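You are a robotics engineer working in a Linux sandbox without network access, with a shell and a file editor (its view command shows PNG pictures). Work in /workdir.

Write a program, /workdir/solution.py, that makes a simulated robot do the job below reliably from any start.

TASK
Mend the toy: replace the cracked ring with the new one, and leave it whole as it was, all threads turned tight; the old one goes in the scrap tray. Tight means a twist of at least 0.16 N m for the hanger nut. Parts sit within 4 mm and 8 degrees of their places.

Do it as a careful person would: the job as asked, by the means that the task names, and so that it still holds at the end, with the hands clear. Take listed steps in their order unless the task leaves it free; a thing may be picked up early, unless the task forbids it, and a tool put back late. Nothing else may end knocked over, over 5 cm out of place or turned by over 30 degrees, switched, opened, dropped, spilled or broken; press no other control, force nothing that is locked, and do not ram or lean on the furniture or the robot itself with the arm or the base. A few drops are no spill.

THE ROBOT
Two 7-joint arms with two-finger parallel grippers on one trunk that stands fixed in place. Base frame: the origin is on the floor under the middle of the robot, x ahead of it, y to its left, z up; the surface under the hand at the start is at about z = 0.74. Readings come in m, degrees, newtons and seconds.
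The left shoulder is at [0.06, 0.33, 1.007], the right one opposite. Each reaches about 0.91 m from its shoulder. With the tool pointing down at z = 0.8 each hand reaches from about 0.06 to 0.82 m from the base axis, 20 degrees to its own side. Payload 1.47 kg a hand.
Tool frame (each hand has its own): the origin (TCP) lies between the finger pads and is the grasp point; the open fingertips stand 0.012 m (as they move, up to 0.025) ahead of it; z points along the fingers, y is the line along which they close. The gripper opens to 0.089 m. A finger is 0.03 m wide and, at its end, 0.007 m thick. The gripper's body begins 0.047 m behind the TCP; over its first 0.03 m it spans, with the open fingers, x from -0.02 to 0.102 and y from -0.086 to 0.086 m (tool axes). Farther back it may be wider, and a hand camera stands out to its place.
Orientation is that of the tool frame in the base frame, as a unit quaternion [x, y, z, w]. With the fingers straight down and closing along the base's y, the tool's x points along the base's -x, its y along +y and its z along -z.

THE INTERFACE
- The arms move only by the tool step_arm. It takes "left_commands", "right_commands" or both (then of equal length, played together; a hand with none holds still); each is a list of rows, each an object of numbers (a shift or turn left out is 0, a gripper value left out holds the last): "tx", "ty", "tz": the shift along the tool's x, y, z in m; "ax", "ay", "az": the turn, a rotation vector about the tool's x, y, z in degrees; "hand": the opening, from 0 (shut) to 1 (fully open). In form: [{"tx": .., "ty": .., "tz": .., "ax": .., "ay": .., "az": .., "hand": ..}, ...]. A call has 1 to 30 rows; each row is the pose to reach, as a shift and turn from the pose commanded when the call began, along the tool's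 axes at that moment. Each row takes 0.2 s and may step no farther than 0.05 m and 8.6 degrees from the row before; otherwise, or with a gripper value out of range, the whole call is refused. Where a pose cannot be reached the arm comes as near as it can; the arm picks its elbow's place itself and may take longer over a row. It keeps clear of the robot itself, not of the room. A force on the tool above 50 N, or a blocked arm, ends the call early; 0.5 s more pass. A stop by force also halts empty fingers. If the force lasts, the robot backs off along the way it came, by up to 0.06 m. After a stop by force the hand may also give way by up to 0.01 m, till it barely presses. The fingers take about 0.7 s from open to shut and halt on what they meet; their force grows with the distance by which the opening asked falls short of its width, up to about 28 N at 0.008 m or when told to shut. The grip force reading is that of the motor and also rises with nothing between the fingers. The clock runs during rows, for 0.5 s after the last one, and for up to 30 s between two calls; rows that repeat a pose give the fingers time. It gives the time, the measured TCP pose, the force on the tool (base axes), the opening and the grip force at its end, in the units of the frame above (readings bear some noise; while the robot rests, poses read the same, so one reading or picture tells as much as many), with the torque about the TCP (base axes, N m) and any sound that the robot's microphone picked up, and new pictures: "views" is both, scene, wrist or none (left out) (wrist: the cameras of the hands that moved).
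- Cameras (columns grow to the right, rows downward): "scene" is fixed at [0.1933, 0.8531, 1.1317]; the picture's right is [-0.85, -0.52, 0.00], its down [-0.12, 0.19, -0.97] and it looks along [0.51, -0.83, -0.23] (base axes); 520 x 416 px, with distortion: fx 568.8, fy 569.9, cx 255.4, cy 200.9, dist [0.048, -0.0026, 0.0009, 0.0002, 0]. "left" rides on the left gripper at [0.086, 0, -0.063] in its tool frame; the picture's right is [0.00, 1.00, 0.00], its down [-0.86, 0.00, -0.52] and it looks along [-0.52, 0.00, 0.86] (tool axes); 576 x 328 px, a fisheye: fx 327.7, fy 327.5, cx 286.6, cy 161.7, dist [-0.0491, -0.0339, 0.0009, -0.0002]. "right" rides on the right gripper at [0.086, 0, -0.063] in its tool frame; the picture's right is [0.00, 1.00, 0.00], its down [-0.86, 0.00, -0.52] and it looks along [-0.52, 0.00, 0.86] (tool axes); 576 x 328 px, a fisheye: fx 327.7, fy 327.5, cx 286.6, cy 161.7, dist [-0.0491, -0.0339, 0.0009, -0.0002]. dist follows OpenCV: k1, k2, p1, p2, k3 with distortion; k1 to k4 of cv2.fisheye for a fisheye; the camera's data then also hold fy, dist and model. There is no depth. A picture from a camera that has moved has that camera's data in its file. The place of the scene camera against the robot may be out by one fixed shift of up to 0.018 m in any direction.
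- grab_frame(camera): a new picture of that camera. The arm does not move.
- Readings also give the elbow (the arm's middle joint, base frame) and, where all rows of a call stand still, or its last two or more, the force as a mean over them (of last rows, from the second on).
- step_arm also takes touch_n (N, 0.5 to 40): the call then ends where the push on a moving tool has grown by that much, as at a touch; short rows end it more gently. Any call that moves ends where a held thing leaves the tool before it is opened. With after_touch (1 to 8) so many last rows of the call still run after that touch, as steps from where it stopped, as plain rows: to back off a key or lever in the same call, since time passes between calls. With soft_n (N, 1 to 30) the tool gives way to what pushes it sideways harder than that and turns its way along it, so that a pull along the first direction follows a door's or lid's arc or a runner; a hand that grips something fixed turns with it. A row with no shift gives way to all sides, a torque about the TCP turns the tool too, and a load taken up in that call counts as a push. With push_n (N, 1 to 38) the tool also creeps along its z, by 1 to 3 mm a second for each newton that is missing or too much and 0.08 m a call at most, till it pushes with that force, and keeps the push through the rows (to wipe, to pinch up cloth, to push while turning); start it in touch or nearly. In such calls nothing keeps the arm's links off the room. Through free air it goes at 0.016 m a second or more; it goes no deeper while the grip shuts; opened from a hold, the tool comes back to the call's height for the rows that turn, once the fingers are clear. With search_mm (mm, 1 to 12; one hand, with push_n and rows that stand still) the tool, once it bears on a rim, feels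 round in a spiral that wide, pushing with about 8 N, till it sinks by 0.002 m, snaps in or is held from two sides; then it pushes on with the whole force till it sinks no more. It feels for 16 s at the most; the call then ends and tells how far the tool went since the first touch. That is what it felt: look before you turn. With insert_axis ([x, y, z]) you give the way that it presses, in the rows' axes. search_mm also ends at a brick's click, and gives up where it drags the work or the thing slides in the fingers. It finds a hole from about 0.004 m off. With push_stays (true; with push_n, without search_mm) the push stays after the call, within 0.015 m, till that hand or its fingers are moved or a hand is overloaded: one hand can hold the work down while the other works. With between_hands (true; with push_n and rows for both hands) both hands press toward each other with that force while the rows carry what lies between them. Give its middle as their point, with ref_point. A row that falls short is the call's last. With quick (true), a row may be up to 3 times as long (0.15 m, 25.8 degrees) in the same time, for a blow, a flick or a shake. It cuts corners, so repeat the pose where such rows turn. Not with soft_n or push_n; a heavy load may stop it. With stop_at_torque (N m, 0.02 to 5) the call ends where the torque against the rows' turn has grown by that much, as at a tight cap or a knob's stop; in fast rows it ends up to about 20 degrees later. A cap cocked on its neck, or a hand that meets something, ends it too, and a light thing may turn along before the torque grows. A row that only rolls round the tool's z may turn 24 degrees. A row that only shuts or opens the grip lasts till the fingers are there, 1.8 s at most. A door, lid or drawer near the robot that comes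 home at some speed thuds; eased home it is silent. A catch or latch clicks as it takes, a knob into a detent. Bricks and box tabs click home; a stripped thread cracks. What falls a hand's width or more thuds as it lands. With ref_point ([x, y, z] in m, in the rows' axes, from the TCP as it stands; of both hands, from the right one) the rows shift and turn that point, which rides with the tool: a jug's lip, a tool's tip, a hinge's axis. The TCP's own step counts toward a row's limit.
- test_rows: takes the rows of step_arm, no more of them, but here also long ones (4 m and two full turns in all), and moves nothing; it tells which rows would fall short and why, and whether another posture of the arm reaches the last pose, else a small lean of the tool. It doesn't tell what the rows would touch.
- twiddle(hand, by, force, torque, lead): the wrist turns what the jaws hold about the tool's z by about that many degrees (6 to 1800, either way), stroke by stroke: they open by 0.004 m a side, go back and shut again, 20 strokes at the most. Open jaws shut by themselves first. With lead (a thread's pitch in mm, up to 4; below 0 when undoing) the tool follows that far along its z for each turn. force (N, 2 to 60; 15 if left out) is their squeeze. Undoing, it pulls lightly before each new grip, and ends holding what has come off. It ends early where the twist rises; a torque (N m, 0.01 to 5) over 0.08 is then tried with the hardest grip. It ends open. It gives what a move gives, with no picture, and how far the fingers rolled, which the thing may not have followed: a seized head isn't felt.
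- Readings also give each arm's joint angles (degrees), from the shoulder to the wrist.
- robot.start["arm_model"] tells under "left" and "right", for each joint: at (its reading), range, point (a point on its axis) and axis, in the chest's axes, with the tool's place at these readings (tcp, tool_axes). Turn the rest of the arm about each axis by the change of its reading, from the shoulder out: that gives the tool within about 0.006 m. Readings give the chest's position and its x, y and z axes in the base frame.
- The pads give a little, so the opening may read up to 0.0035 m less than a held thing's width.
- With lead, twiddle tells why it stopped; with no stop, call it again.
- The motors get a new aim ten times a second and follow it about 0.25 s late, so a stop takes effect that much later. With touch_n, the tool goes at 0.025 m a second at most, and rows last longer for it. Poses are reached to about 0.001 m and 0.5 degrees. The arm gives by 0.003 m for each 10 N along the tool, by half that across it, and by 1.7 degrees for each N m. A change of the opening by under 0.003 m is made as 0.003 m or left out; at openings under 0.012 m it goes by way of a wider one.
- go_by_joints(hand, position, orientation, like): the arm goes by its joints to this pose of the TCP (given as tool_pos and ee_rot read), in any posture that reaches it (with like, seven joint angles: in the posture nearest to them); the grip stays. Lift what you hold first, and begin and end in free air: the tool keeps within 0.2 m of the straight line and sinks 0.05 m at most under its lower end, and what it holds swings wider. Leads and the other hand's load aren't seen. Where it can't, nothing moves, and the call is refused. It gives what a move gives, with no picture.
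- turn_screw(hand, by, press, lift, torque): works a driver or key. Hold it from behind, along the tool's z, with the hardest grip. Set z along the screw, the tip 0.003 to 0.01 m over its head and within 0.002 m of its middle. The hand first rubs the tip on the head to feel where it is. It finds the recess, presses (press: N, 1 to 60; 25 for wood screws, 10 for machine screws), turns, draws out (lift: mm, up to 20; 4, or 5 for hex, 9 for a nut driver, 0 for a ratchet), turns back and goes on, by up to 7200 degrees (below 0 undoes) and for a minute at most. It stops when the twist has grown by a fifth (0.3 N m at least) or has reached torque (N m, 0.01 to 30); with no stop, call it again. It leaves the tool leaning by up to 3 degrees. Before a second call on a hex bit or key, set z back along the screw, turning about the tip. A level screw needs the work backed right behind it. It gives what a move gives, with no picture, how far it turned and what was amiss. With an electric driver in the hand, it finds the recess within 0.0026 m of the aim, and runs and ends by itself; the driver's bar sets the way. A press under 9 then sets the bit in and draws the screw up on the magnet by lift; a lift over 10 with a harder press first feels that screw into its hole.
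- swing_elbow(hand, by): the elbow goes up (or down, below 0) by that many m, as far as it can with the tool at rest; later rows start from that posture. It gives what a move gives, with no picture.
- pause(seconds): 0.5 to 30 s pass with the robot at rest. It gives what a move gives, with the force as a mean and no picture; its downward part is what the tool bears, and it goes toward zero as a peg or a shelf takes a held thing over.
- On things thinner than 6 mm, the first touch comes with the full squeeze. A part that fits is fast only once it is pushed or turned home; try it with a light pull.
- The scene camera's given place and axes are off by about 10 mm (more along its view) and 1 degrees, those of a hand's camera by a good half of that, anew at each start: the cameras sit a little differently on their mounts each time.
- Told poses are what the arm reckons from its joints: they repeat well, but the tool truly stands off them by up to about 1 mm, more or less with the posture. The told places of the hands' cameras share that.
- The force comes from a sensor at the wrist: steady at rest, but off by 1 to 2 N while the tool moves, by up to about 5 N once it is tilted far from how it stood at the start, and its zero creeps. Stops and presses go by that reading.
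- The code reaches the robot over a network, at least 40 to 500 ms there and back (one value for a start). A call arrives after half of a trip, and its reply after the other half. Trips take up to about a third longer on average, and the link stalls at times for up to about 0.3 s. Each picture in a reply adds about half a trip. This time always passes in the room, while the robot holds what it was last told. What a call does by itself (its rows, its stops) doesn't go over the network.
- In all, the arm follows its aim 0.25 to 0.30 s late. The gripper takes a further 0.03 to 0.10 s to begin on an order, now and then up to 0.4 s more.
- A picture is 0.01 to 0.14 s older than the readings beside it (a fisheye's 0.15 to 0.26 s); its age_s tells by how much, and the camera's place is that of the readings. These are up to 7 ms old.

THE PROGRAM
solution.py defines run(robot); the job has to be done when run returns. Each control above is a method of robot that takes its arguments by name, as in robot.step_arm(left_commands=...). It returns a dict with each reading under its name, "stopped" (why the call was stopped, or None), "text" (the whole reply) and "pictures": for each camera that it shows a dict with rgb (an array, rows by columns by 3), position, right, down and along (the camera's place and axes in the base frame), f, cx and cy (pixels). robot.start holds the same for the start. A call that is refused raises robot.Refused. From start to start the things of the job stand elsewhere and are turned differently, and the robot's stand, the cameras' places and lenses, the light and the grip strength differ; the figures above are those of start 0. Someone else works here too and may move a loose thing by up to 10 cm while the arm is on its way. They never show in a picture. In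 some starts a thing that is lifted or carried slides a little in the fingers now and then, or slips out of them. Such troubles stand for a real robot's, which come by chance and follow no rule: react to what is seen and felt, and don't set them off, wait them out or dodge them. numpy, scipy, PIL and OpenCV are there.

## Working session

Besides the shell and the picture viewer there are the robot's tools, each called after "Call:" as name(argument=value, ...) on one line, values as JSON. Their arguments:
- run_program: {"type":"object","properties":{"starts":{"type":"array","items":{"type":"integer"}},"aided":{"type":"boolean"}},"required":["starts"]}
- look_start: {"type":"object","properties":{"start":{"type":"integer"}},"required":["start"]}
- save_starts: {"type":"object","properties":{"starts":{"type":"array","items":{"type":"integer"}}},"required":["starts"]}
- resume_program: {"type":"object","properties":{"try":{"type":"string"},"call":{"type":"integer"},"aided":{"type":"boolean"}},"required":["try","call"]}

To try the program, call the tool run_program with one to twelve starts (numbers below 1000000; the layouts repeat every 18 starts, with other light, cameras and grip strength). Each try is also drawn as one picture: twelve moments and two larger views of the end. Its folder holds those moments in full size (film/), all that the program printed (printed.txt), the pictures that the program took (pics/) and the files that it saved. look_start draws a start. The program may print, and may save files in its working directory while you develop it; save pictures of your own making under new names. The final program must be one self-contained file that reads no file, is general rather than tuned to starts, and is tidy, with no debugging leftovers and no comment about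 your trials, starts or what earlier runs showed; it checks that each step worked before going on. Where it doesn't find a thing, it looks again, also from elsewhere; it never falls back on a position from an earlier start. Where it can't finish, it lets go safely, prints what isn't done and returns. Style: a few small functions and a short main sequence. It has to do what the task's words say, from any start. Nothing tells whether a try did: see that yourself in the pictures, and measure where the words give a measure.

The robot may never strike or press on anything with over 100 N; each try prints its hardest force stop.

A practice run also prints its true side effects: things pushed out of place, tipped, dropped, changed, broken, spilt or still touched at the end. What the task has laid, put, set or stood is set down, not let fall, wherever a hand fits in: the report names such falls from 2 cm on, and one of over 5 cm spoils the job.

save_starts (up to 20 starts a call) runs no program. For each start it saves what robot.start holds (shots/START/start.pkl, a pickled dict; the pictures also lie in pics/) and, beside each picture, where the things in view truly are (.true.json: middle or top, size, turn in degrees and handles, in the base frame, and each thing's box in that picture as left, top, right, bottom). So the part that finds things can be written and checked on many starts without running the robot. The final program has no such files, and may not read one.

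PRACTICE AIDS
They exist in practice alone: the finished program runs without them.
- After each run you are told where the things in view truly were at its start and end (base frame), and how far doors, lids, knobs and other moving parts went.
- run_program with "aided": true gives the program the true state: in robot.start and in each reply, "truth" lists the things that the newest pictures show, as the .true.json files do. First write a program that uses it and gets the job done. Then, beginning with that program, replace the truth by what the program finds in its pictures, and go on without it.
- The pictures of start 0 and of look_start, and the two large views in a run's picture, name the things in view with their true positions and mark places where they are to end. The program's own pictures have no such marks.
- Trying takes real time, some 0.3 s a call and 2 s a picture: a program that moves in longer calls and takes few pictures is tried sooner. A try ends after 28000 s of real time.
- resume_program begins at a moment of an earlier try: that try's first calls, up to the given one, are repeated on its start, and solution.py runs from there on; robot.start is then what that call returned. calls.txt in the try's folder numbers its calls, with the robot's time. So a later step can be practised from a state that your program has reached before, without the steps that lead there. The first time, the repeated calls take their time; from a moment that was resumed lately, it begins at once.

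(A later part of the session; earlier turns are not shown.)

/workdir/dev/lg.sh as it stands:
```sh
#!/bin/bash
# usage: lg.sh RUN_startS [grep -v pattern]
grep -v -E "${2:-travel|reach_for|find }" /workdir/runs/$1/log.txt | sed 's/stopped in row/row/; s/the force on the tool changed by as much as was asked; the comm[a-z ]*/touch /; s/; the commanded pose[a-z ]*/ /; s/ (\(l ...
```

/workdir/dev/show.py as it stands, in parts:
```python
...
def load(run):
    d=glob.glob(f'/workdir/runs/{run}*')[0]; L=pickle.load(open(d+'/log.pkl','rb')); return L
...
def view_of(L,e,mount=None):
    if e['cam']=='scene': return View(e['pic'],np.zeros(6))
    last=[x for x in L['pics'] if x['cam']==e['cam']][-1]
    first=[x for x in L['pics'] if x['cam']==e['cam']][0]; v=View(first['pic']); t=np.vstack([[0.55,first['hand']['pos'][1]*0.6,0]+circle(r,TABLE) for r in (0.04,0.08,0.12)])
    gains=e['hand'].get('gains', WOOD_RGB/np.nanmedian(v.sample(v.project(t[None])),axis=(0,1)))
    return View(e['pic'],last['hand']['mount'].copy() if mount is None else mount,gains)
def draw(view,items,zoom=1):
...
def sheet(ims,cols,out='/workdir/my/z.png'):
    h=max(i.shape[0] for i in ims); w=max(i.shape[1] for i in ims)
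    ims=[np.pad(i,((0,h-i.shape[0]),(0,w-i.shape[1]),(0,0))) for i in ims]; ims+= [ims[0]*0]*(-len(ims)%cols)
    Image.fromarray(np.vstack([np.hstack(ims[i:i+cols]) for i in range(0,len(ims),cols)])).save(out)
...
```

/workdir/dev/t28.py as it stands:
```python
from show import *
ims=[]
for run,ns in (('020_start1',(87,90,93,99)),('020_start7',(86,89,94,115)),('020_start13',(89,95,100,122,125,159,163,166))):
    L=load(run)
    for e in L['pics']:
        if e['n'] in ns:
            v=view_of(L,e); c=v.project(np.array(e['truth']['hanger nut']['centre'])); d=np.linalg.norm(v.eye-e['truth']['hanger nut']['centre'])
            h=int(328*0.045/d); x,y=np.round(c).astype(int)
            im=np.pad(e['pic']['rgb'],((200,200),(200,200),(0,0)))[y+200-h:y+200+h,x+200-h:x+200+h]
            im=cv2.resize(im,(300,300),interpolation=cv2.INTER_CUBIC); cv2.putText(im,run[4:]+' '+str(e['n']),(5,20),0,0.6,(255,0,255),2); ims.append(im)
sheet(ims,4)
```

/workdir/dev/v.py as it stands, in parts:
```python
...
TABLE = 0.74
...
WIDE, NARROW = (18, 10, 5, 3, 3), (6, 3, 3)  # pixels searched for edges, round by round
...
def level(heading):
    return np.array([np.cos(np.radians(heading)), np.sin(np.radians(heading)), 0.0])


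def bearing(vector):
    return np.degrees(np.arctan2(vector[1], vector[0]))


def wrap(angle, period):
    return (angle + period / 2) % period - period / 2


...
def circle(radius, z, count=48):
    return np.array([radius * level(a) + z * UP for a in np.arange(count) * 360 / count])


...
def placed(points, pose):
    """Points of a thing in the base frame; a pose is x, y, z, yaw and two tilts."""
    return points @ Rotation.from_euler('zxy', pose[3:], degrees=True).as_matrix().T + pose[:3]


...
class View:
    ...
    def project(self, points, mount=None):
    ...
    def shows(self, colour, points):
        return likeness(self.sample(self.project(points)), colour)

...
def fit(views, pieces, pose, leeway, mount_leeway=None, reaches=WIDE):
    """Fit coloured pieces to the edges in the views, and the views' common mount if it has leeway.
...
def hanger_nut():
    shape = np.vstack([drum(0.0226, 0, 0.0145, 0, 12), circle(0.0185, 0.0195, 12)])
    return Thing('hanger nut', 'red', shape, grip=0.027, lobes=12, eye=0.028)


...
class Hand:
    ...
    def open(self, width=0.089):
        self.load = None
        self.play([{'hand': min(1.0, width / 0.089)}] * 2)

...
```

View /workdir/my/z.png

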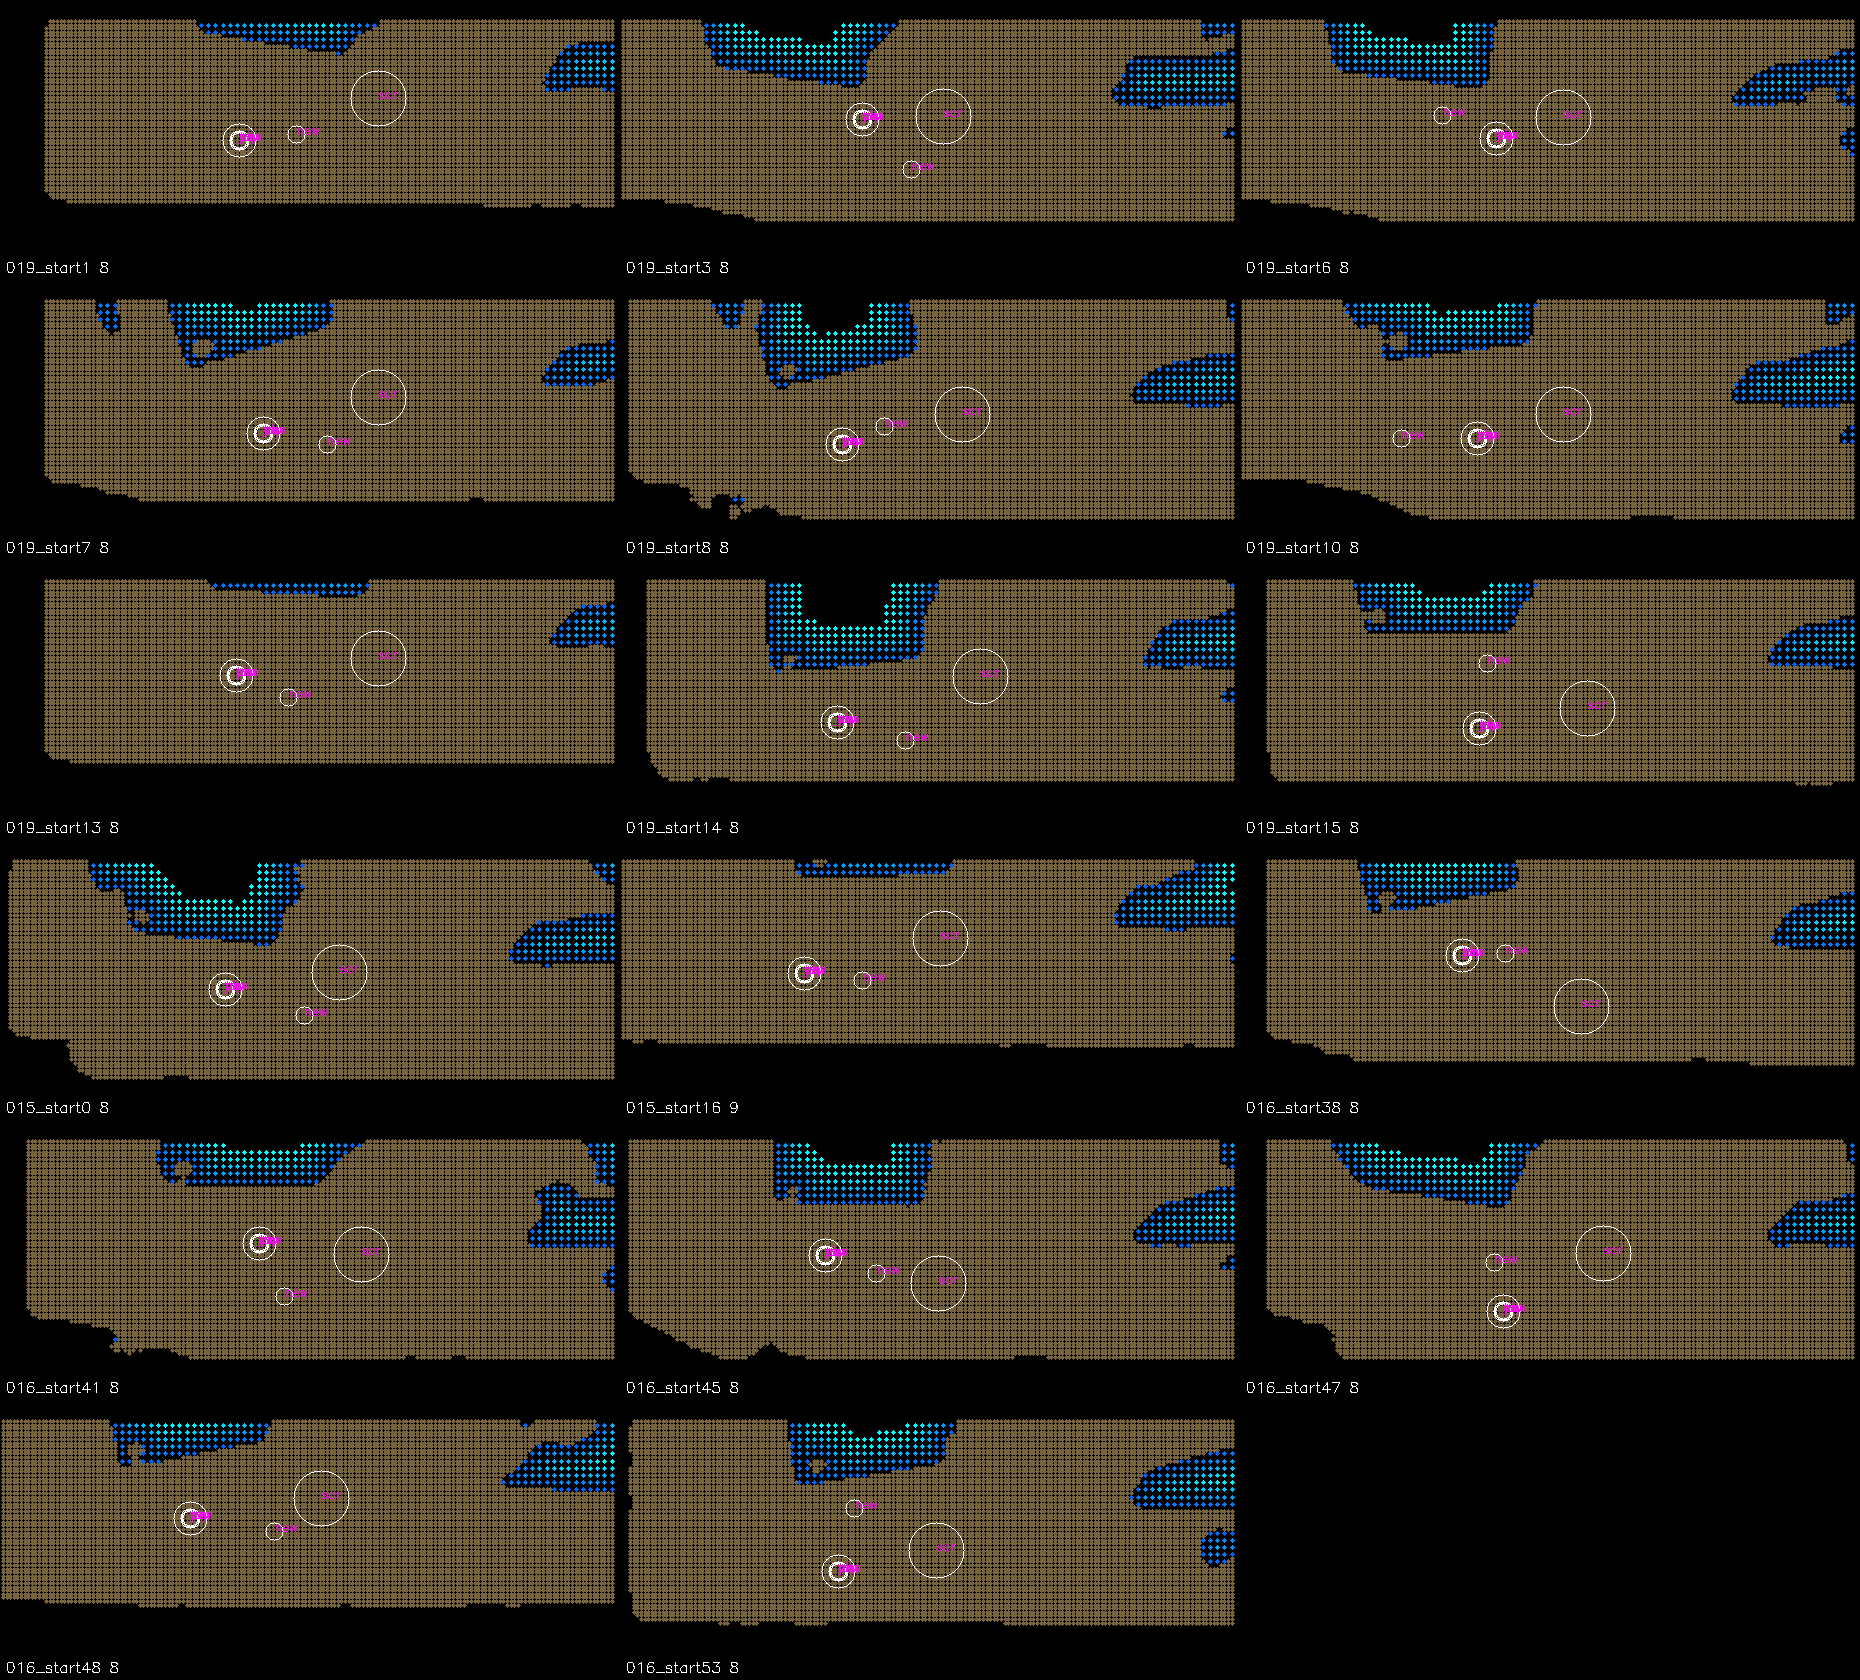

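```bash
cd /workdir/dev; sed -i 's/            im=np.pad/            if not (0<x<576 and 0<y<328): print("out",run,e["n"]); continue\n            im=np.pad/' t28.py; python3 t28.py
```

```text
out 020_start1 90
out 020_start1 93
out 020_start1 99
out 020_start13 89
```

View /workdir/my/z.png

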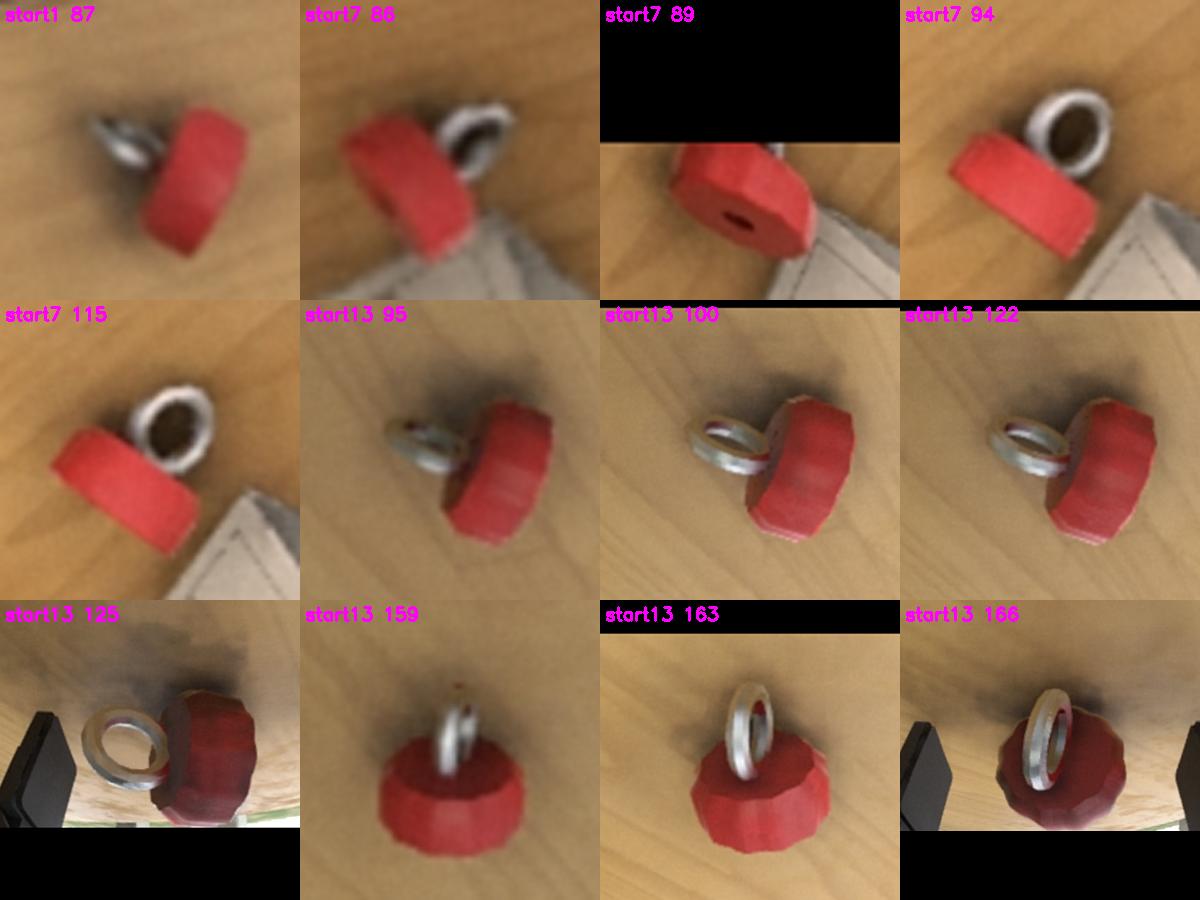

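```bash
cd /workdir; dev/lg.sh 020_start7 "NOTHING" 220 | sed -n '/DROP/,$p' | head -42; echo; dev/lg.sh 020_start13 "NOTHING" 200 | sed -n '/DROP/,$p' | head -60
```

```text
 70 286.1 DROP hanger nut [0.569, 0.178, 0.986]
 72 290.8 TROUBLE travel the hanger nut slipped from the fingers support [0.49, 0.72, 0.72, 0.72] [[18.0, 3.0, -16.0, 110.0, 1.0, 66.0, 144.0], [50.0, 42.0, -4.0, 99.0, -86.0, 25.0, -61.0]]
 72 290.8 survey
 76 297.8 * go_by_joints left [0.4393, 0.3901, 1.0804] [0.2, 0.1, 0.0] 0.0889 
 76 297.8 release_foot
 77 299.7 * step_arm right row 5: the held thing left the tool [0.5528, 0.1168, 0.7731] [1.0, 0.2, 1.1] 0.064 
 83 314.0 * go_by_joints right [0.4396, -0.2703, 1.0795] [-0.2, -0.4, 0.0] 0.0889 
 87 316.6 find toy [0.575, 0.126, 0.74, 0.0] 0.74 
 90 323.9 locate toy [0.5769, 0.1234] 0.7 err [0.9, -0.6, 0.0] yaw 82 ty -82.0 tilt 0
 90 323.9 stack ['pale', 'pink', 'yellow', 'brown']
 90 323.9 find scrap tray [0.672, -0.2, 0.74, 90.094] 0.76 
 90 323.9 find new ring [0.543, -0.062, 0.74, 6.683] 0.95 
 90 323.9 find hanger nut [0.709, 0.315, 0.74, 296.818] 0.75 LYING
 90 323.9 mend
 90 323.9 make_room
 90 323.9 shift hanger nut
 91 335.3 pick left 70 hanger nut
 91 335.3 reach_for left 70 hanger nut 0.027 0
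 92 338.1 travel l [0.64, 0.387, 0.999] -46 70 [-7, 13, -5, 100, 21, 58, 112]
 94 339.3 locate hanger nut [0.7125, 0.3072] 0.43 err [2.5, -18.8, 21.0] yaw 109 ty -7.0 tilt 120
 102 355.5 TROUBLE travel the left hand fell short support [0.23, 0.33, 0.29, 0.43] [[-8.0, 58.0, 5.0, 23.0, 6.0, 116.0, 33.0], [8.0, -18.0, 1.0, 117.0, 0.0, 82.0, -150.0]]
 102 355.5 survey
 108 364.2 find toy [0.575, 0.126, 0.74, 0.0] 0.76 
 111 371.6 locate toy [0.5774, 0.1227] 0.65 err [1.4, -1.3, 0.0] yaw 82 ty -82.0 tilt 0
 111 371.6 stack ['pale', 'pink', 'yellow', 'brown']
 111 371.6 find scrap tray [0.675, -0.201, 0.74, 89.97] 0.76 
 111 371.6 find new ring [0.543, -0.062, 0.74, 6.599] 0.95 
 111 371.6 find hanger nut [0.709, 0.315, 0.74, 296.613] 0.78 LYING
 111 371.6 mend
 111 371.6 make_room
 111 371.6 shift hanger nut
 112 382.9 pick left 70 hanger nut
 112 382.9 reach_for left 70 hanger nut 0.027 0
 113 385.8 travel l [0.641, 0.388, 1.0] -46 70 [-20, 13, 9, 100, 17, 57, 115]
 115 387.0 locate hanger nut [0.7124, 0.308] 0.41 err [2.4, -18.0, 21.0] yaw 112 ty -7.0 tilt 120
 123 403.2 TROUBLE travel the left hand fell short support [0.31, 0.3, 0.26, 0.41] [[-11.0, 58.0, 17.0, 24.0, -3.0, 116.0, 35.0], [8.0, -18.0, 1.0, 117.0, 0.0, 81.0, -151.0]]
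 123 403.2 survey
 129 412.1 find toy [0.575, 0.126, 0.74, 0.0] 0.77 
 132 419.6 locate toy [0.5772, 0.1221] 0.67 err [1.2, -1.9, -0.0] yaw 82 ty -82.0 tilt 0
 132 419.6 stack ['pale', 'pink', 'yellow', 'brown']
 132 419.6 find scrap tray [0.675, -0.201, 0.74, 90.117] 0.9 
 132 419.6 find new ring [0.543, -0.062, 0.74, 7.23] 0.95 

 70 255.8 DROP hanger nut [0.662, 0.246, 0.98]
 72 260.2 TROUBLE travel the hanger nut slipped from the fingers support [0.47, 0.77, 0.78, 0.78] [[18.0, 16.0, -26.0, 96.0, 7.0, 69.0, 130.0], [49.0, 64.0, -8.0, 64.0, -53.0, 24.0, -97.0]]
 72 260.2 survey
 76 267.6 * go_by_joints left [0.4407, 0.39, 1.0795] [0.3, 0.2, 0.1] 0.0889 
 76 267.6 release_foot
 77 269.7 * step_arm right row 6: the held thing left the tool [0.6601, 0.1901, 0.7729] [-0.6, -0.2, 0.7] 0.0638 
 83 282.9 * go_by_joints right [0.4401, -0.2704, 1.0803] [-0.4, 0.1, 0.6] 0.0889 
 87 285.1 find toy [0.681, 0.2, 0.74, 0.0] 0.88 
 90 291.9 locate toy [0.6823, 0.1953] 0.68 err [1.3, -0.7, -0.0] yaw 79 ty -79.0 tilt 0
 90 291.9 stack ['pale', 'pink', 'yellow', 'brown']
 90 291.9 find scrap tray [0.728, -0.201, 0.74, 90.813] 0.83 
 90 291.9 find new ring [0.617, 0.051, 0.74, 0.911] 0.9 
 90 291.9 find hanger nut [0.755, 0.524, 0.74, 125.424] 0.64 LYING
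 90 291.9 mend
 90 291.9 make_room
 90 291.9 shift hanger nut
 91 304.3 pick left 70 hanger nut
 91 304.3 reach_for left 70 hanger nut 0.027 0
 93 313.9 travel l [0.713, 0.433, 1.0] -294 70 [-9, 31, 9, 74, -24, 68, -109]
 95 314.9 locate hanger nut [0.7559, 0.5237] 0.61 err [-9.1, 10.7, 6.0] yaw 93 ty 39.0 tilt 90
 99 326.2 travel l [0.756, 0.524, 0.85] -295 70 [-15, 50, 6, 67, -25, 54, -113]
 100 326.2 TROUBLE locate the hanger nut is not where it was support [0.31, 0.09, 0.37, 0.39] [[-15.0, 50.0, 6.0, 67.0, -25.0, 54.0, -113.0], [8.0, -18.0, 0.0, 117.0, 0.0, 81.0, -151.0]]
 100 326.2 survey
 105 341.1 * go_by_joints left [0.4398, 0.3895, 1.0804] [0.1, 0.5, 0.4] 0.0889 
 109 343.3 find toy [0.682, 0.2, 0.74, 0.0] 0.86 
 112 349.5 locate toy [0.682, 0.1959] 0.67 err [1.0, -0.1, 0.0] yaw 79 ty -79.0 tilt 0
 112 349.5 stack ['pale', 'pink', 'yellow', 'brown']
 112 349.5 find scrap tray [0.728, -0.199, 0.74, 90.366] 0.83 
 112 349.5 find new ring [0.617, 0.051, 0.74, 44.62] 0.9 
 112 349.5 find hanger nut [0.755, 0.525, 0.74, 124.974] 0.69 LYING
 112 349.5 mend
 112 349.5 make_room
 112 349.5 shift hanger nut
 113 363.8 pick left 70 hanger nut
 113 363.8 reach_for left 70 hanger nut 0.027 0
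 115 373.4 travel l [0.714, 0.434, 0.999] -294 70 [-9, 31, 8, 74, -24, 68, -109]
 117 374.4 locate hanger nut [0.7559, 0.5241] 0.63 err [-9.1, 11.1, 6.0] yaw 93 ty 39.0 tilt 90
 121 386.1 travel l [0.756, 0.524, 0.85] -294 70 [-15, 49, 5, 68, -25, 53, -112]
 122 386.1 locate hanger nut [0.7563, 0.5229] 0.44 err [-8.7, 9.9, 6.0] yaw 88 ty 39.0 tilt 90
 125 392.1 locate hanger nut [0.7565, 0.5211] 0.36 err [-8.5, 8.1, 6.0] yaw 86 ty 39.0 tilt 90
 126 394.0 ~ hanger nut ([0.765, 0.513, 0.761], 39.0, 90) -> ([0.763, 0.508, 0.761], 30.0, 91)
 127 395.8 park left
 127 395.8 set_down left [0.61, 0.37, 0.74] -255.8
 129 400.5 * step_arm left row 4: the held thing left the tool [0.7201, 0.4835, 0.8514] [0.3, 0.3, 0.9] 0.027 
 129 400.5 TROUBLE travel the hanger nut slipped from the fingers support [0.27, 0.14, 0.27, 0.36] [[-21.0, 50.0, 13.0, 63.0, -10.0, 68.0, -114.0], [8.0, -18.0, 0.0, 117.0, 0.0, 81.0, -150.0]]
 129 400.5 survey
 130 401.9 ~ hanger nut ([0.608, 0.461, 0.761], 125.0, 95) -> ([0.609, 0.464, 0.761], 141.0, 90)
 137 408.5 TROUBLE survey the left hand fell short support [0.27, 0.14, 0.27, 0.36] [[-27.0, 68.0, 21.0, 24.0, 6.0, 99.0, -109.0], [8.0, -18.0, 0.0, 117.0, 0.0, 81.0, -150.0]]
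 137 408.5 survey
 147 426.9 * go_by_joints left [0.44, 0.3901, 1.0801] [0.1, 0.5, 0.5] 0.0889 
 151 429.1 find toy [0.681, 0.2, 0.74, 0.0] 0.83 
 154 435.0 locate toy [0.6816, 0.1965] 0.67 err [0.6, 0.5, 0.0] yaw 79 ty -79.0 tilt 0
 154 435.0 stack ['pale', 'pink', 'yellow', 'brown']
 154 435.0 find scrap tray [0.727, -0.198, 0.74, 89.685] 0.86 
 154 435.0 find new ring [0.616, 0.049, 0.74, 1.296] 0.92 
 154 435.0 find hanger nut [0.616, 0.476, 0.74, 55.241] 0.65 LYING
 154 435.0 mend
 154 435.0 make_room
 154 435.0 shift hanger nut
 155 447.2 pick left 70 hanger nut
```

```bash
cd /workdir; cat dev/kin.py; python3 -c "
import pickle,numpy as np
s=pickle.load(open('shots/0/start.pkl','rb'))
for k,v in s['arm_model']['left'].items(): print(k,np.round(v,3).tolist() if not isinstance(v,str) else v)
"
```

```text
import numpy as np, pickle
from scipy.optimize import least_squares
from scipy.spatial.transform import Rotation as Rot
from lib1 import attitude, level
M = pickle.load(open('../shots/0/start.pkl','rb'))['arm_model']
def fk(side, q):
    m = M[side]; p = np.array(m['tcp']); R = np.array(m['tool_axes']).T
    for i in range(6,-1,-1):
        r = Rot.from_rotvec(np.array(m['axis'][i])*np.radians(q[i]-m['at'][i])).as_matrix()
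        p = r@(p-m['point'][i])+m['point'][i]; R = r@R
    return p+[0,0,1.007], R
def ik(side, p, h, pitch, q0):
    def res(q):
        a, R = fk(side, q); return np.r_[(a-p)*1000, Rot.from_matrix(R.T@attitude(h,pitch)).as_rotvec(degrees=True), q[2]*0.01]
    r = least_squares(res, q0); return np.round(r.x).astype(int), round(float(np.abs(r.fun[:6]).max()),1)
if __name__=='__main__':
    for d in (0.6,0.80,0.83,0.85):
        for rho in (-12,-22,-40):
            out=[]
            for z in (0.8,0.965):
                q,e=ik('right', np.array([0.06,-0.33,z])+d*level(47), 47+rho, 46, [50,40,0,80,-60,20,-100]); out.append((q[3:].tolist(),e))
            print('R',d,rho,out)
    for d in (0.40,0.46,0.55,0.68,0.72):
        for rho in (-20,-45,-80):
            out=[]
            for z in (0.77,0.965):
                q,e=ik('left', np.array([0.06,0.33,z])+d*level(0), rho, 46, [0,10,0,120,70,35,70]); out.append((q[3:].tolist(),e))
            print('L',d,rho,out)
at [73.13, -41.26, -39.28, 119.07, -24.8, 94.64, -140.59]
range [[-175.0, 175.0], [-116.0, 118.0], [-175.0, 175.0], [-3.0, 181.0], [-175.0, 175.0], [-95.0, 178.0], [-175.0, 175.0]]
point [[0.06, 0.33, 0.0], [0.06, 0.33, 0.0], [0.004, 0.515, 0.22], [0.045, 0.495, 0.247], [0.325, 0.307, 0.345], [0.325, 0.307, 0.345], [0.383, 0.259, 0.248]]
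axis [[0.0, 0.0, -1.0], [0.957, 0.29, 0.0], [0.191, -0.631, -0.752], [0.603, 0.68, -0.418], [-0.77, 0.633, -0.081], [0.635, 0.773, 0.001], [-0.0, -0.0, 1.0]]Traceback (most recent call last):
  File "<string>", line 4, in <module>
    for k,v in s['arm_model']['left'].items(): print(k,np.round(v,3).tolist() if not isinstance(v,str) else v)
                                                       ~~~~~~~~^^^^^
    return _wrapfunc(a, 'round', decimals=decimals, out=out)
    return _wrapit(obj, method, *args, **kwds)
    result = getattr(arr, method)(*args, **kwds)
numpy._core._exceptions._UFuncOutputCastingError: Cannot cast ufunc 'multiply' output from dtype('float64') to dtype('bool') with casting rule 'same_kind'
```

```bash
cd /workdir/dev; cat > t29.py <<'EOF'
from show import *
import time
CASES=(('020_start1',(87,144,106)),('020_start7',(86,94,115)),('020_start13',(86,95,100,125,150,153,159,163,166)))
def views():
  for run,ns in CASES:
    L=load(run)
    for e in L['pics']:
        if e['n'] in ns:
            v=view_of(L,e); c=np.array(e['truth']['hanger nut']['centre']); x,y=v.project(c)
            if 0<x<576 and 0<y<328: yield run,e,v,c
def crop(v,c,im,label,z=2):
    d=np.linalg.norm(v.eye-c); h=int(328*0.045/d)*z; x,y=np.round(v.project(c)*z).astype(int)
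    im=np.pad(im,((400,400),(400,400),(0,0)))[y+400-h:y+400+h,x+400-h:x+400+h]
    im=cv2.resize(im,(300,300),interpolation=cv2.INTER_AREA); cv2.putText(im,label,(5,20),0,0.55,(255,0,255),2); return im
if __name__=='__main__':
  ims=[]
  for run,e,v,c in views():
    nut=hanger_nut(); res=[]
    for tip in (90,115):
        sh=placed(nut.standing[0],[0,0,0,15,0,-tip]); sh=sh-[sh[:,0].mean(),0,sh[:,2].min()]
        for yaw in range(0,360,30):
            for reaches in (NARROW,WIDE):
                p0=np.array([*(c+0.012*level(yaw))[:2],TABLE,yaw,0,0])
                p,s=fit([v],[(sh,'red')],p0,[0.02,0.02,0.001,30,6,6],reaches=reaches); res.append((s,tip,p,sh))
    res.sort(key=lambda r:-r[0]); s,tip,p,sh=res[0]
    other=max(r[0] for r in res if abs(wrap(r[2][3]-p[3],360))>60)
    print(run,e['n'],round(s,2),'other',round(other,2),tip,np.round(p,3),c,e['truth']['hanger nut']['tilt'], 'eye dir',round(bearing(c-p[:3])),'model',round(wrap(p[3]+180,360)))
    ims.append(crop(v,c,draw(v,[([(sh,'red')],p)],3),f"{e['n']} {s:.2f}",3))
  sheet(ims,4)
EOF
python3 t29.py
```

```text
020_start1 87 0.91 other 0.89 90 [ 0.492  0.571  0.74  50.99  24.263 -4.314] [0.482 0.552 0.757] 111 eye dir -118 model -129
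020_start1 106 0.79 other 0.79 115 [  0.501   0.585   0.74  213.972  36.69  -29.999] [0.482 0.552 0.757] 111 eye dir -119 model 34
020_start1 144 0.9 other 0.85 90 [ 0.493  0.572  0.74  50.135 28.845 -0.449] [0.482 0.552 0.757] 111 eye dir -118 model -130
020_start7 86 0.82 other 0.81 115 [  0.739   0.323   0.74   87.427 121.37   -0.387] [0.71  0.326 0.754] 120 eye dir 174 model -93
020_start7 94 0.82 other 0.63 90 [  0.714   0.302   0.74  273.496 -29.689  -4.333] [0.71  0.326 0.754] 120 eye dir 99 model 93
020_start7 115 0.87 other 0.78 90 [  0.714   0.302   0.74  272.97  -30.427  -5.706] [0.71  0.326 0.754] 120 eye dir 100 model 93
020_start13 86 0.77 other 0.76 115 [  0.762   0.516   0.74  132.541 -24.719 -17.188] [0.765 0.513 0.761] 90 eye dir -47 model -47
020_start13 95 0.85 other 0.74 90 [  0.751   0.524   0.74  -45.653  -2.424   9.063] [0.765 0.513 0.761] 90 eye dir -37 model 134
020_start13 100 0.61 other 0.28 90 [  0.759   0.531   0.736 129.401   8.2    -5.261] [0.765 0.513 0.761] 90 eye dir -71 model -51
020_start13 125 0.44 other 0.34 90 [  0.765   0.533   0.74  125.869  15.848 -21.894] [0.765 0.513 0.761] 90 eye dir -91 model -54
020_start13 150 0.77 other 0.77 115 [ 0.606  0.477  0.74  62.817  1.489 39.459] [0.609 0.464 0.761] 90 eye dir -77 model -117
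020_start13 159 0.85 other 0.8 90 [ 0.62   0.478  0.736 51.019  1.432 -3.838] [0.609 0.464 0.761] 90 eye dir -128 model -129
020_start13 163 0.72 other 0.59 115 [  0.612   0.47    0.739  49.024 -16.901  16.397] [0.609 0.464 0.761] 90 eye dir -117 model -131
020_start13 166 0.5 other 0.47 90 [  0.621   0.48    0.739 226.66   -6.352   5.93 ] [0.609 0.464 0.761] 90 eye dir -126 model 47
```

View /workdir/my/z.png

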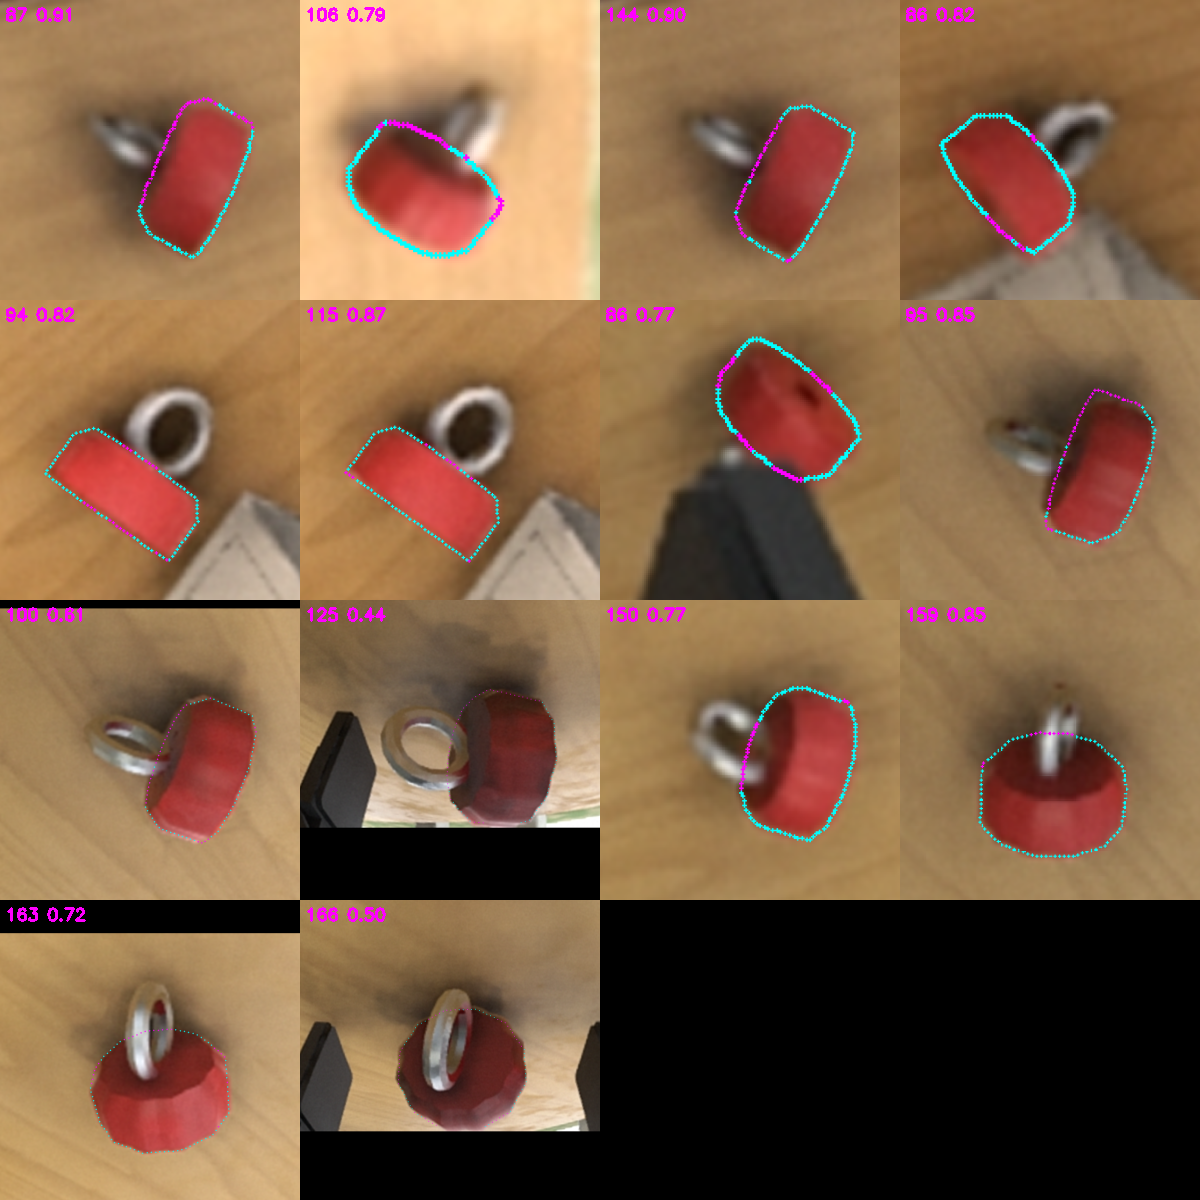

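```bash
cd /workdir; dev/lg.sh 020_start13 "NOTHING" 200 | grep -n -B12 -A3 "blocked" | head -40; cd dev; python3 show.py 020_start13 | tail -c 600
```

```text
220- 361 912.7 find yellow roller [0.688, 0.468, 0.74, 30.323] 0.84 
221- 361 912.7 find brown lick [0.774, 0.453, 0.74, 0.0] 0.74 
222- 361 912.7 find hanger nut [0.607, 0.46, 0.74, 23.03] 0.77 
223- 361 912.7 mend
224- 361 912.7 scrap
225- 361 912.7 shift cracked ring
226- 362 931.8 pick left 46 cracked ring
227- 362 931.8 reach_for left 46 cracked ring 0.03 0.003
228- 363 935.6 travel l [0.8, 0.235, 1.0] -35 70 [0, 48, 8, 48, 4, 67, 150]
229- 365 936.6 locate cracked ring [0.884, 0.1772] 0.79 
230- 369 947.5 travel l [0.848, 0.201, 0.85] -35 46 [-8, 56, 23, 73, 18, 17, 129]
231- 370 947.5 locate cracked ring [0.8857, 0.1764] 0.73 
232: 372 953.9 * step_arm left row 15: the arm was blocked [0.8837, 0.1788, 0.789] [-0.5, 0.8, -0.1] 0.0889 
233- 372 953.9 TROUBLE reach_for the left hand met something support [0.79, 0.73, 0.73, 0.73] [[-0.0, 73.0, 19.0, 51.0, 16.0, 20.0, 131.0], [15.0, -18.0, -5.0, 117.0, -1.0, 81.0, -149.0]]
234- 372 953.9 survey
235- 379 964.7 find toy [0.683, 0.201, 0.74, 0.0] 0.97 
--
242- 382 970.6 find yellow roller [0.688, 0.468, 0.74, 28.33] 0.87 
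243- 382 970.6 find brown lick [0.774, 0.453, 0.74, 0.0] 0.78 
244- 382 970.6 find hanger nut [0.607, 0.461, 0.74, 23.067] 0.79 
245- 382 970.6 mend
246- 382 970.6 scrap
247- 382 970.6 shift cracked ring
248- 383 989.7 pick left 46 cracked ring
249- 383 989.7 reach_for left 46 cracked ring 0.03 0.003
250- 384 993.5 travel l [0.801, 0.236, 1.0] -34 70 [1, 48, 7, 48, 4, 67, 150]
251- 386 994.5 locate cracked ring [0.8844, 0.177] 0.79 
252- 390 1005.7 travel l [0.849, 0.201, 0.85] -34 46 [-7, 56, 22, 72, 19, 17, 129]
253- 391 1005.7 locate cracked ring [0.8854, 0.1766] 0.71 
254: 394 1014.5 * step_arm left row 6: the arm was blocked (hand on something outside); the commanded po [0.8906, 0.1808, 0.7905] [-0.5, 0.6, -0.6] 0.0889 
255- 394 1014.5 TROUBLE reach_for the left hand met something support [0.79, 0.71, 0.71, 0.71] [[-0.0, 75.0, 19.0, 48.0, 18.0, 20.0, 129.0], [14.0, -18.0, -5.0, 117.0, -1.0, 81.0, -149.0]]
256- 394 1014.5 survey
257- 402 1026.5 find toy [0.684, 0.2, 0.74, 0.0] 0.96 
--
264- 405 1032.5 find yellow roller [0.688, 0.469, 0.74, -16.205] 0.94 
265- 405 1032.5 find brown lick [0.774, 0.453, 0.74, 0.0] 0.73 
266- 405 1032.5 find hanger nut [0.606, 0.46, 0.74, 26.435] 0.84 
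267- 405 1032.5 mend
268- 405 1032.5 scrap
269- 405 1032.5 shift cracked ring
(282, 'l'), (286, 'l'), (291, 'l'), (308, 'l'), (313, 'l'), (329, 'l'), (330, 'r'), (332, 'l'), (337, 'r'), (342, 'r'), (357, 'l'), (358, 'r'), (360, 'l'), (365, 'l'), (370, 'l'), (378, 'l'), (379, 'r'), (381, 'l'), (386, 'l'), (391, 'l'), (401, 'l'), (402, 'r'), (404, 'l'), (409, 'l'), (414, 'l'), (423, 'l'), (424, 'r'), (426, 'l'), (431, 'l'), (436, 'l'), (446, 'l'), (447, 'r'), (449, 'l'), (454, 'l'), (458, 'l'), (467, 'l'), (468, 'r'), (470, 'l'), (475, 'l'), (479, 'l'), (489, 'l'), (490, 'r'), (492, 'l'), (497, 'l'), (502, 'l'), (512, 'l'), (513, 'r'), (515, 'l'), (520, 'l'), (525, 'l')]
```

```bash
cd /workdir/dev; python3 mp.py 020_start13,365,370,357 ; ls ../runs/020_start13 ../runs/020_start13/film; python3 - <<'EOF'
from PIL import Image
import glob
a=Image.open('/workdir/my/z.png'); f=sorted(glob.glob('/workdir/runs/020_start13/film/*'))
b=Image.open(f[-1]); print(b.size)
c=Image.new('RGB',(a.width,a.height+b.height)); c.paste(a,(0,0)); c.paste(b,(0,a.height)); c.paste(Image.open(f[-3]),(b.width,a.height)); c.save('/workdir/my/z.png')
EOF
```

```text
../runs/020_start13:
calls.txt
film
film.png
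log.pkl
log.txt
pics
printed.txt
solution.py

../runs/020_start13/film:
00_0s.png
01_38s.png
02_62s.png
03_103s.png
04_190s.png
05_341s.png
06_427s.png
07_601s.png
08_743s.png
09_1048s.png
10_1236s.png
11_1383s.png
(640, 400)
```

View /workdir/my/z.png

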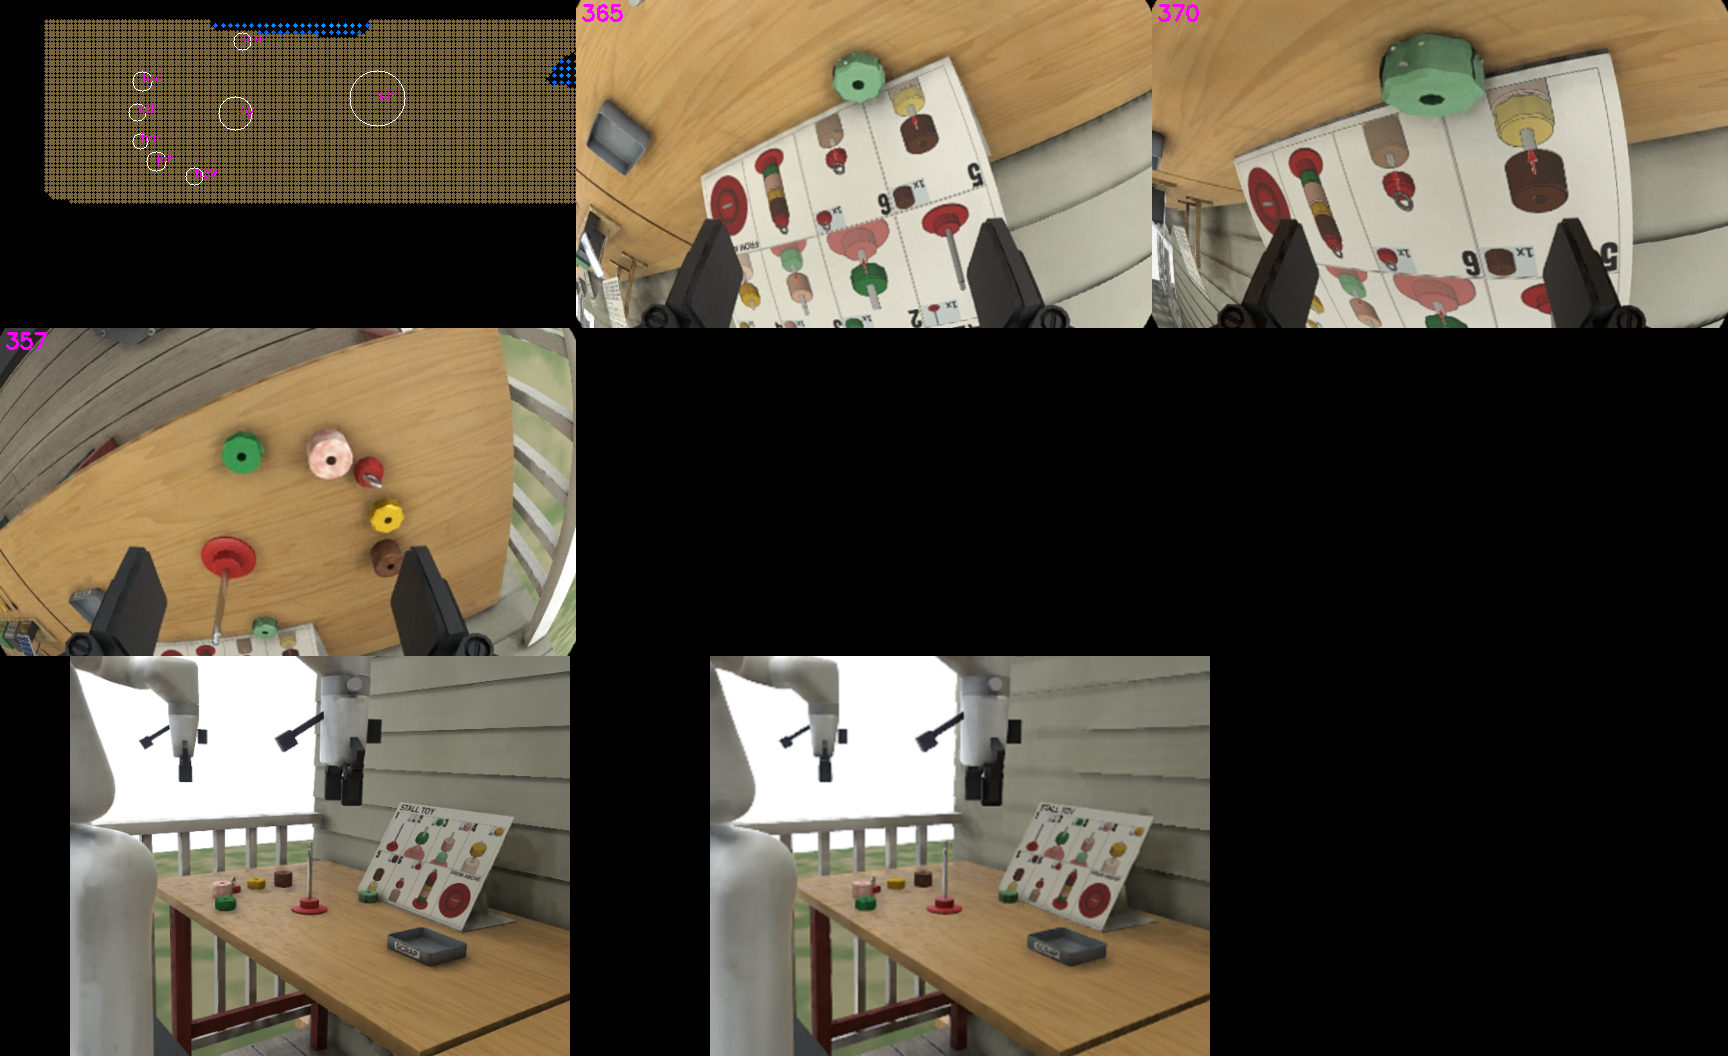

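```bash
cd /workdir/dev; grep "find hanger" ../runs/020_start1/log.txt | head -9; grep "locate toy" ../runs/020_start1/log.txt | tail -1; cat > t30.py <<'EOF'
from t29 import *
for run,e,v,c in views():
    nut=hanger_nut(); res=[]
    ball=np.vstack([circle(r,0.033+z,6) for r,z in ((0.004,0.010),(0.009,0.004),(0.009,-0.004))])
    for tip in (90,115):
        T=[0,0,0,15,0,-tip]; sh=placed(nut.standing[0],T); off=np.array([sh[:,0].mean(),0,sh[:,2].min()]); sh=sh-off; eye=placed(ball,T)-off
        for yaw in range(0,360,30):
            for reaches in (NARROW,WIDE):
                p0=np.array([*(c+0.012*level(yaw))[:2],TABLE,yaw,0,0])
                p,s=fit([v],[(sh,'red')],p0,[0.02,0.02,0,120,0,0],reaches=reaches); pts=placed(eye,p)[None]
                res.append((s,tip,p,[np.nan_to_num(v.shows(k,pts)).mean() for k in ('grey','paper','wood','red','brown')]))
    res.sort(key=lambda r:-r[0]); a=res[0]; b=[r for r in res if abs(wrap(r[2][3]-a[2][3],360))>60][0]
    print(run[4:],e['n'],*[f"| {r[0]:.2f} {r[1]} yaw {wrap(r[2][3],360):.0f} {np.round(r[2][:2],3)} {np.round(r[3],2)}" for r in (a,b)])
EOF
python3 t30.py
```

```text
  91  312.0   find hanger nut [0.57, 0.176, 0.74, 19.399] 0.57 LYING
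  94  328.9   find hanger nut [0.614, 0.148, 0.74, 104.833] 0.55 LYING
  97  341.5   find hanger nut [0.57, 0.176, 0.74, 21.079] 0.58 LYING
 100  358.0   find hanger nut [0.614, 0.148, 0.74, 105.899] 0.55 LYING
 103  372.3   find hanger nut [0.614, 0.148, 0.74, 105.899] 0.55 LYING
 108  399.6   find hanger nut [0.57, 0.176, 0.74, 20.19] 0.57 LYING
 113  425.4   find hanger nut [0.57, 0.176, 0.74, 20.398] 0.58 LYING
 148  509.8   find hanger nut [0.614, 0.148, 0.74, 101.441] 0.56 LYING
 151  527.4   find hanger nut [0.614, 0.148, 0.74, 105.992] 0.58 LYING
 610 2448.6   locate toy [0.612, 0.1877] 0.68 err [2.0, -2.3, -0.0] yaw 86 true yaw -86.0 tilt 0
start1 87 | 0.83 115 yaw 49 [0.492 0.562] [0.11 0.17 0.07 0.06 0.28] | 0.37 90 yaw -132 [0.488 0.558] [0.   0.   0.65 0.12 0.15]
start1 106 | 0.68 115 yaw 41 [0.492 0.56 ] [0.03 0.2  0.16 0.03 0.09] | 0.51 90 yaw -148 [0.493 0.556] [0.   0.01 0.68 0.09 0.1 ]
start1 144 | 0.84 115 yaw 47 [0.492 0.562] [0.14 0.12 0.07 0.06 0.33] | 0.37 90 yaw -137 [0.495 0.566] [0.   0.   0.78 0.02 0.12]
start7 86 | 0.66 115 yaw -93 [0.71  0.313] [0.37 0.16 0.15 0.03 0.07] | 0.50 90 yaw 96 [0.708 0.313] [0.   0.   0.76 0.01 0.16]
start7 94 | 0.62 115 yaw -90 [0.711 0.316] [0.37 0.15 0.03 0.03 0.15] | 0.36 115 yaw 29 [0.716 0.329] [0.03 0.01 0.29 0.35 0.21]
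start7 115 | 0.70 115 yaw -90 [0.711 0.316] [0.43 0.13 0.03 0.02 0.17] | 0.38 115 yaw 29 [0.716 0.329] [0.   0.01 0.27 0.38 0.26]
start13 86 | 0.69 90 yaw 126 [0.755 0.524] [0.49 0.11 0.06 0.04 0.07] | 0.64 90 yaw -55 [0.754 0.526] [0.   0.   0.84 0.01 0.1 ]
start13 95 | 0.61 90 yaw 132 [0.756 0.524] [0.08 0.12 0.28 0.04 0.23] | 0.56 90 yaw -47 [0.755 0.524] [0.   0.   0.75 0.02 0.06]
start13 100 | 0.43 115 yaw 147 [0.754 0.526] [0.17 0.16 0.12 0.1  0.15] | 0.21 115 yaw 39 [0.765 0.523] [0.   0.01 0.19 0.32 0.3 ]
start13 125 | 0.36 90 yaw 125 [0.757 0.521] [0.02 0.06 0.28 0.03 0.1 ] | 0.24 115 yaw -164 [0.757 0.522] [0.08 0.06 0.1  0.11 0.09]
start13 150 | 0.69 90 yaw 55 [0.616 0.476] [0.17 0.14 0.23 0.03 0.12] | 0.67 90 yaw -123 [0.617 0.478] [0.   0.   0.79 0.12 0.04]
start13 159 | 0.72 90 yaw 47 [0.616 0.475] [0.08 0.03 0.27 0.07 0.3 ] | 0.70 90 yaw -130 [0.619 0.478] [0.   0.   0.5  0.33 0.05]
start13 163 | 0.49 90 yaw 53 [0.615 0.474] [0.06 0.05 0.43 0.08 0.14] | 0.38 115 yaw -171 [0.617 0.474] [0.   0.   0.   0.99 0.  ]
start13 166 | 0.38 90 yaw 48 [0.618 0.477] [0.16 0.08 0.01 0.42 0.05] | 0.27 115 yaw 174 [0.617 0.477] [0.15 0.01 0.02 0.4  0.26]
```

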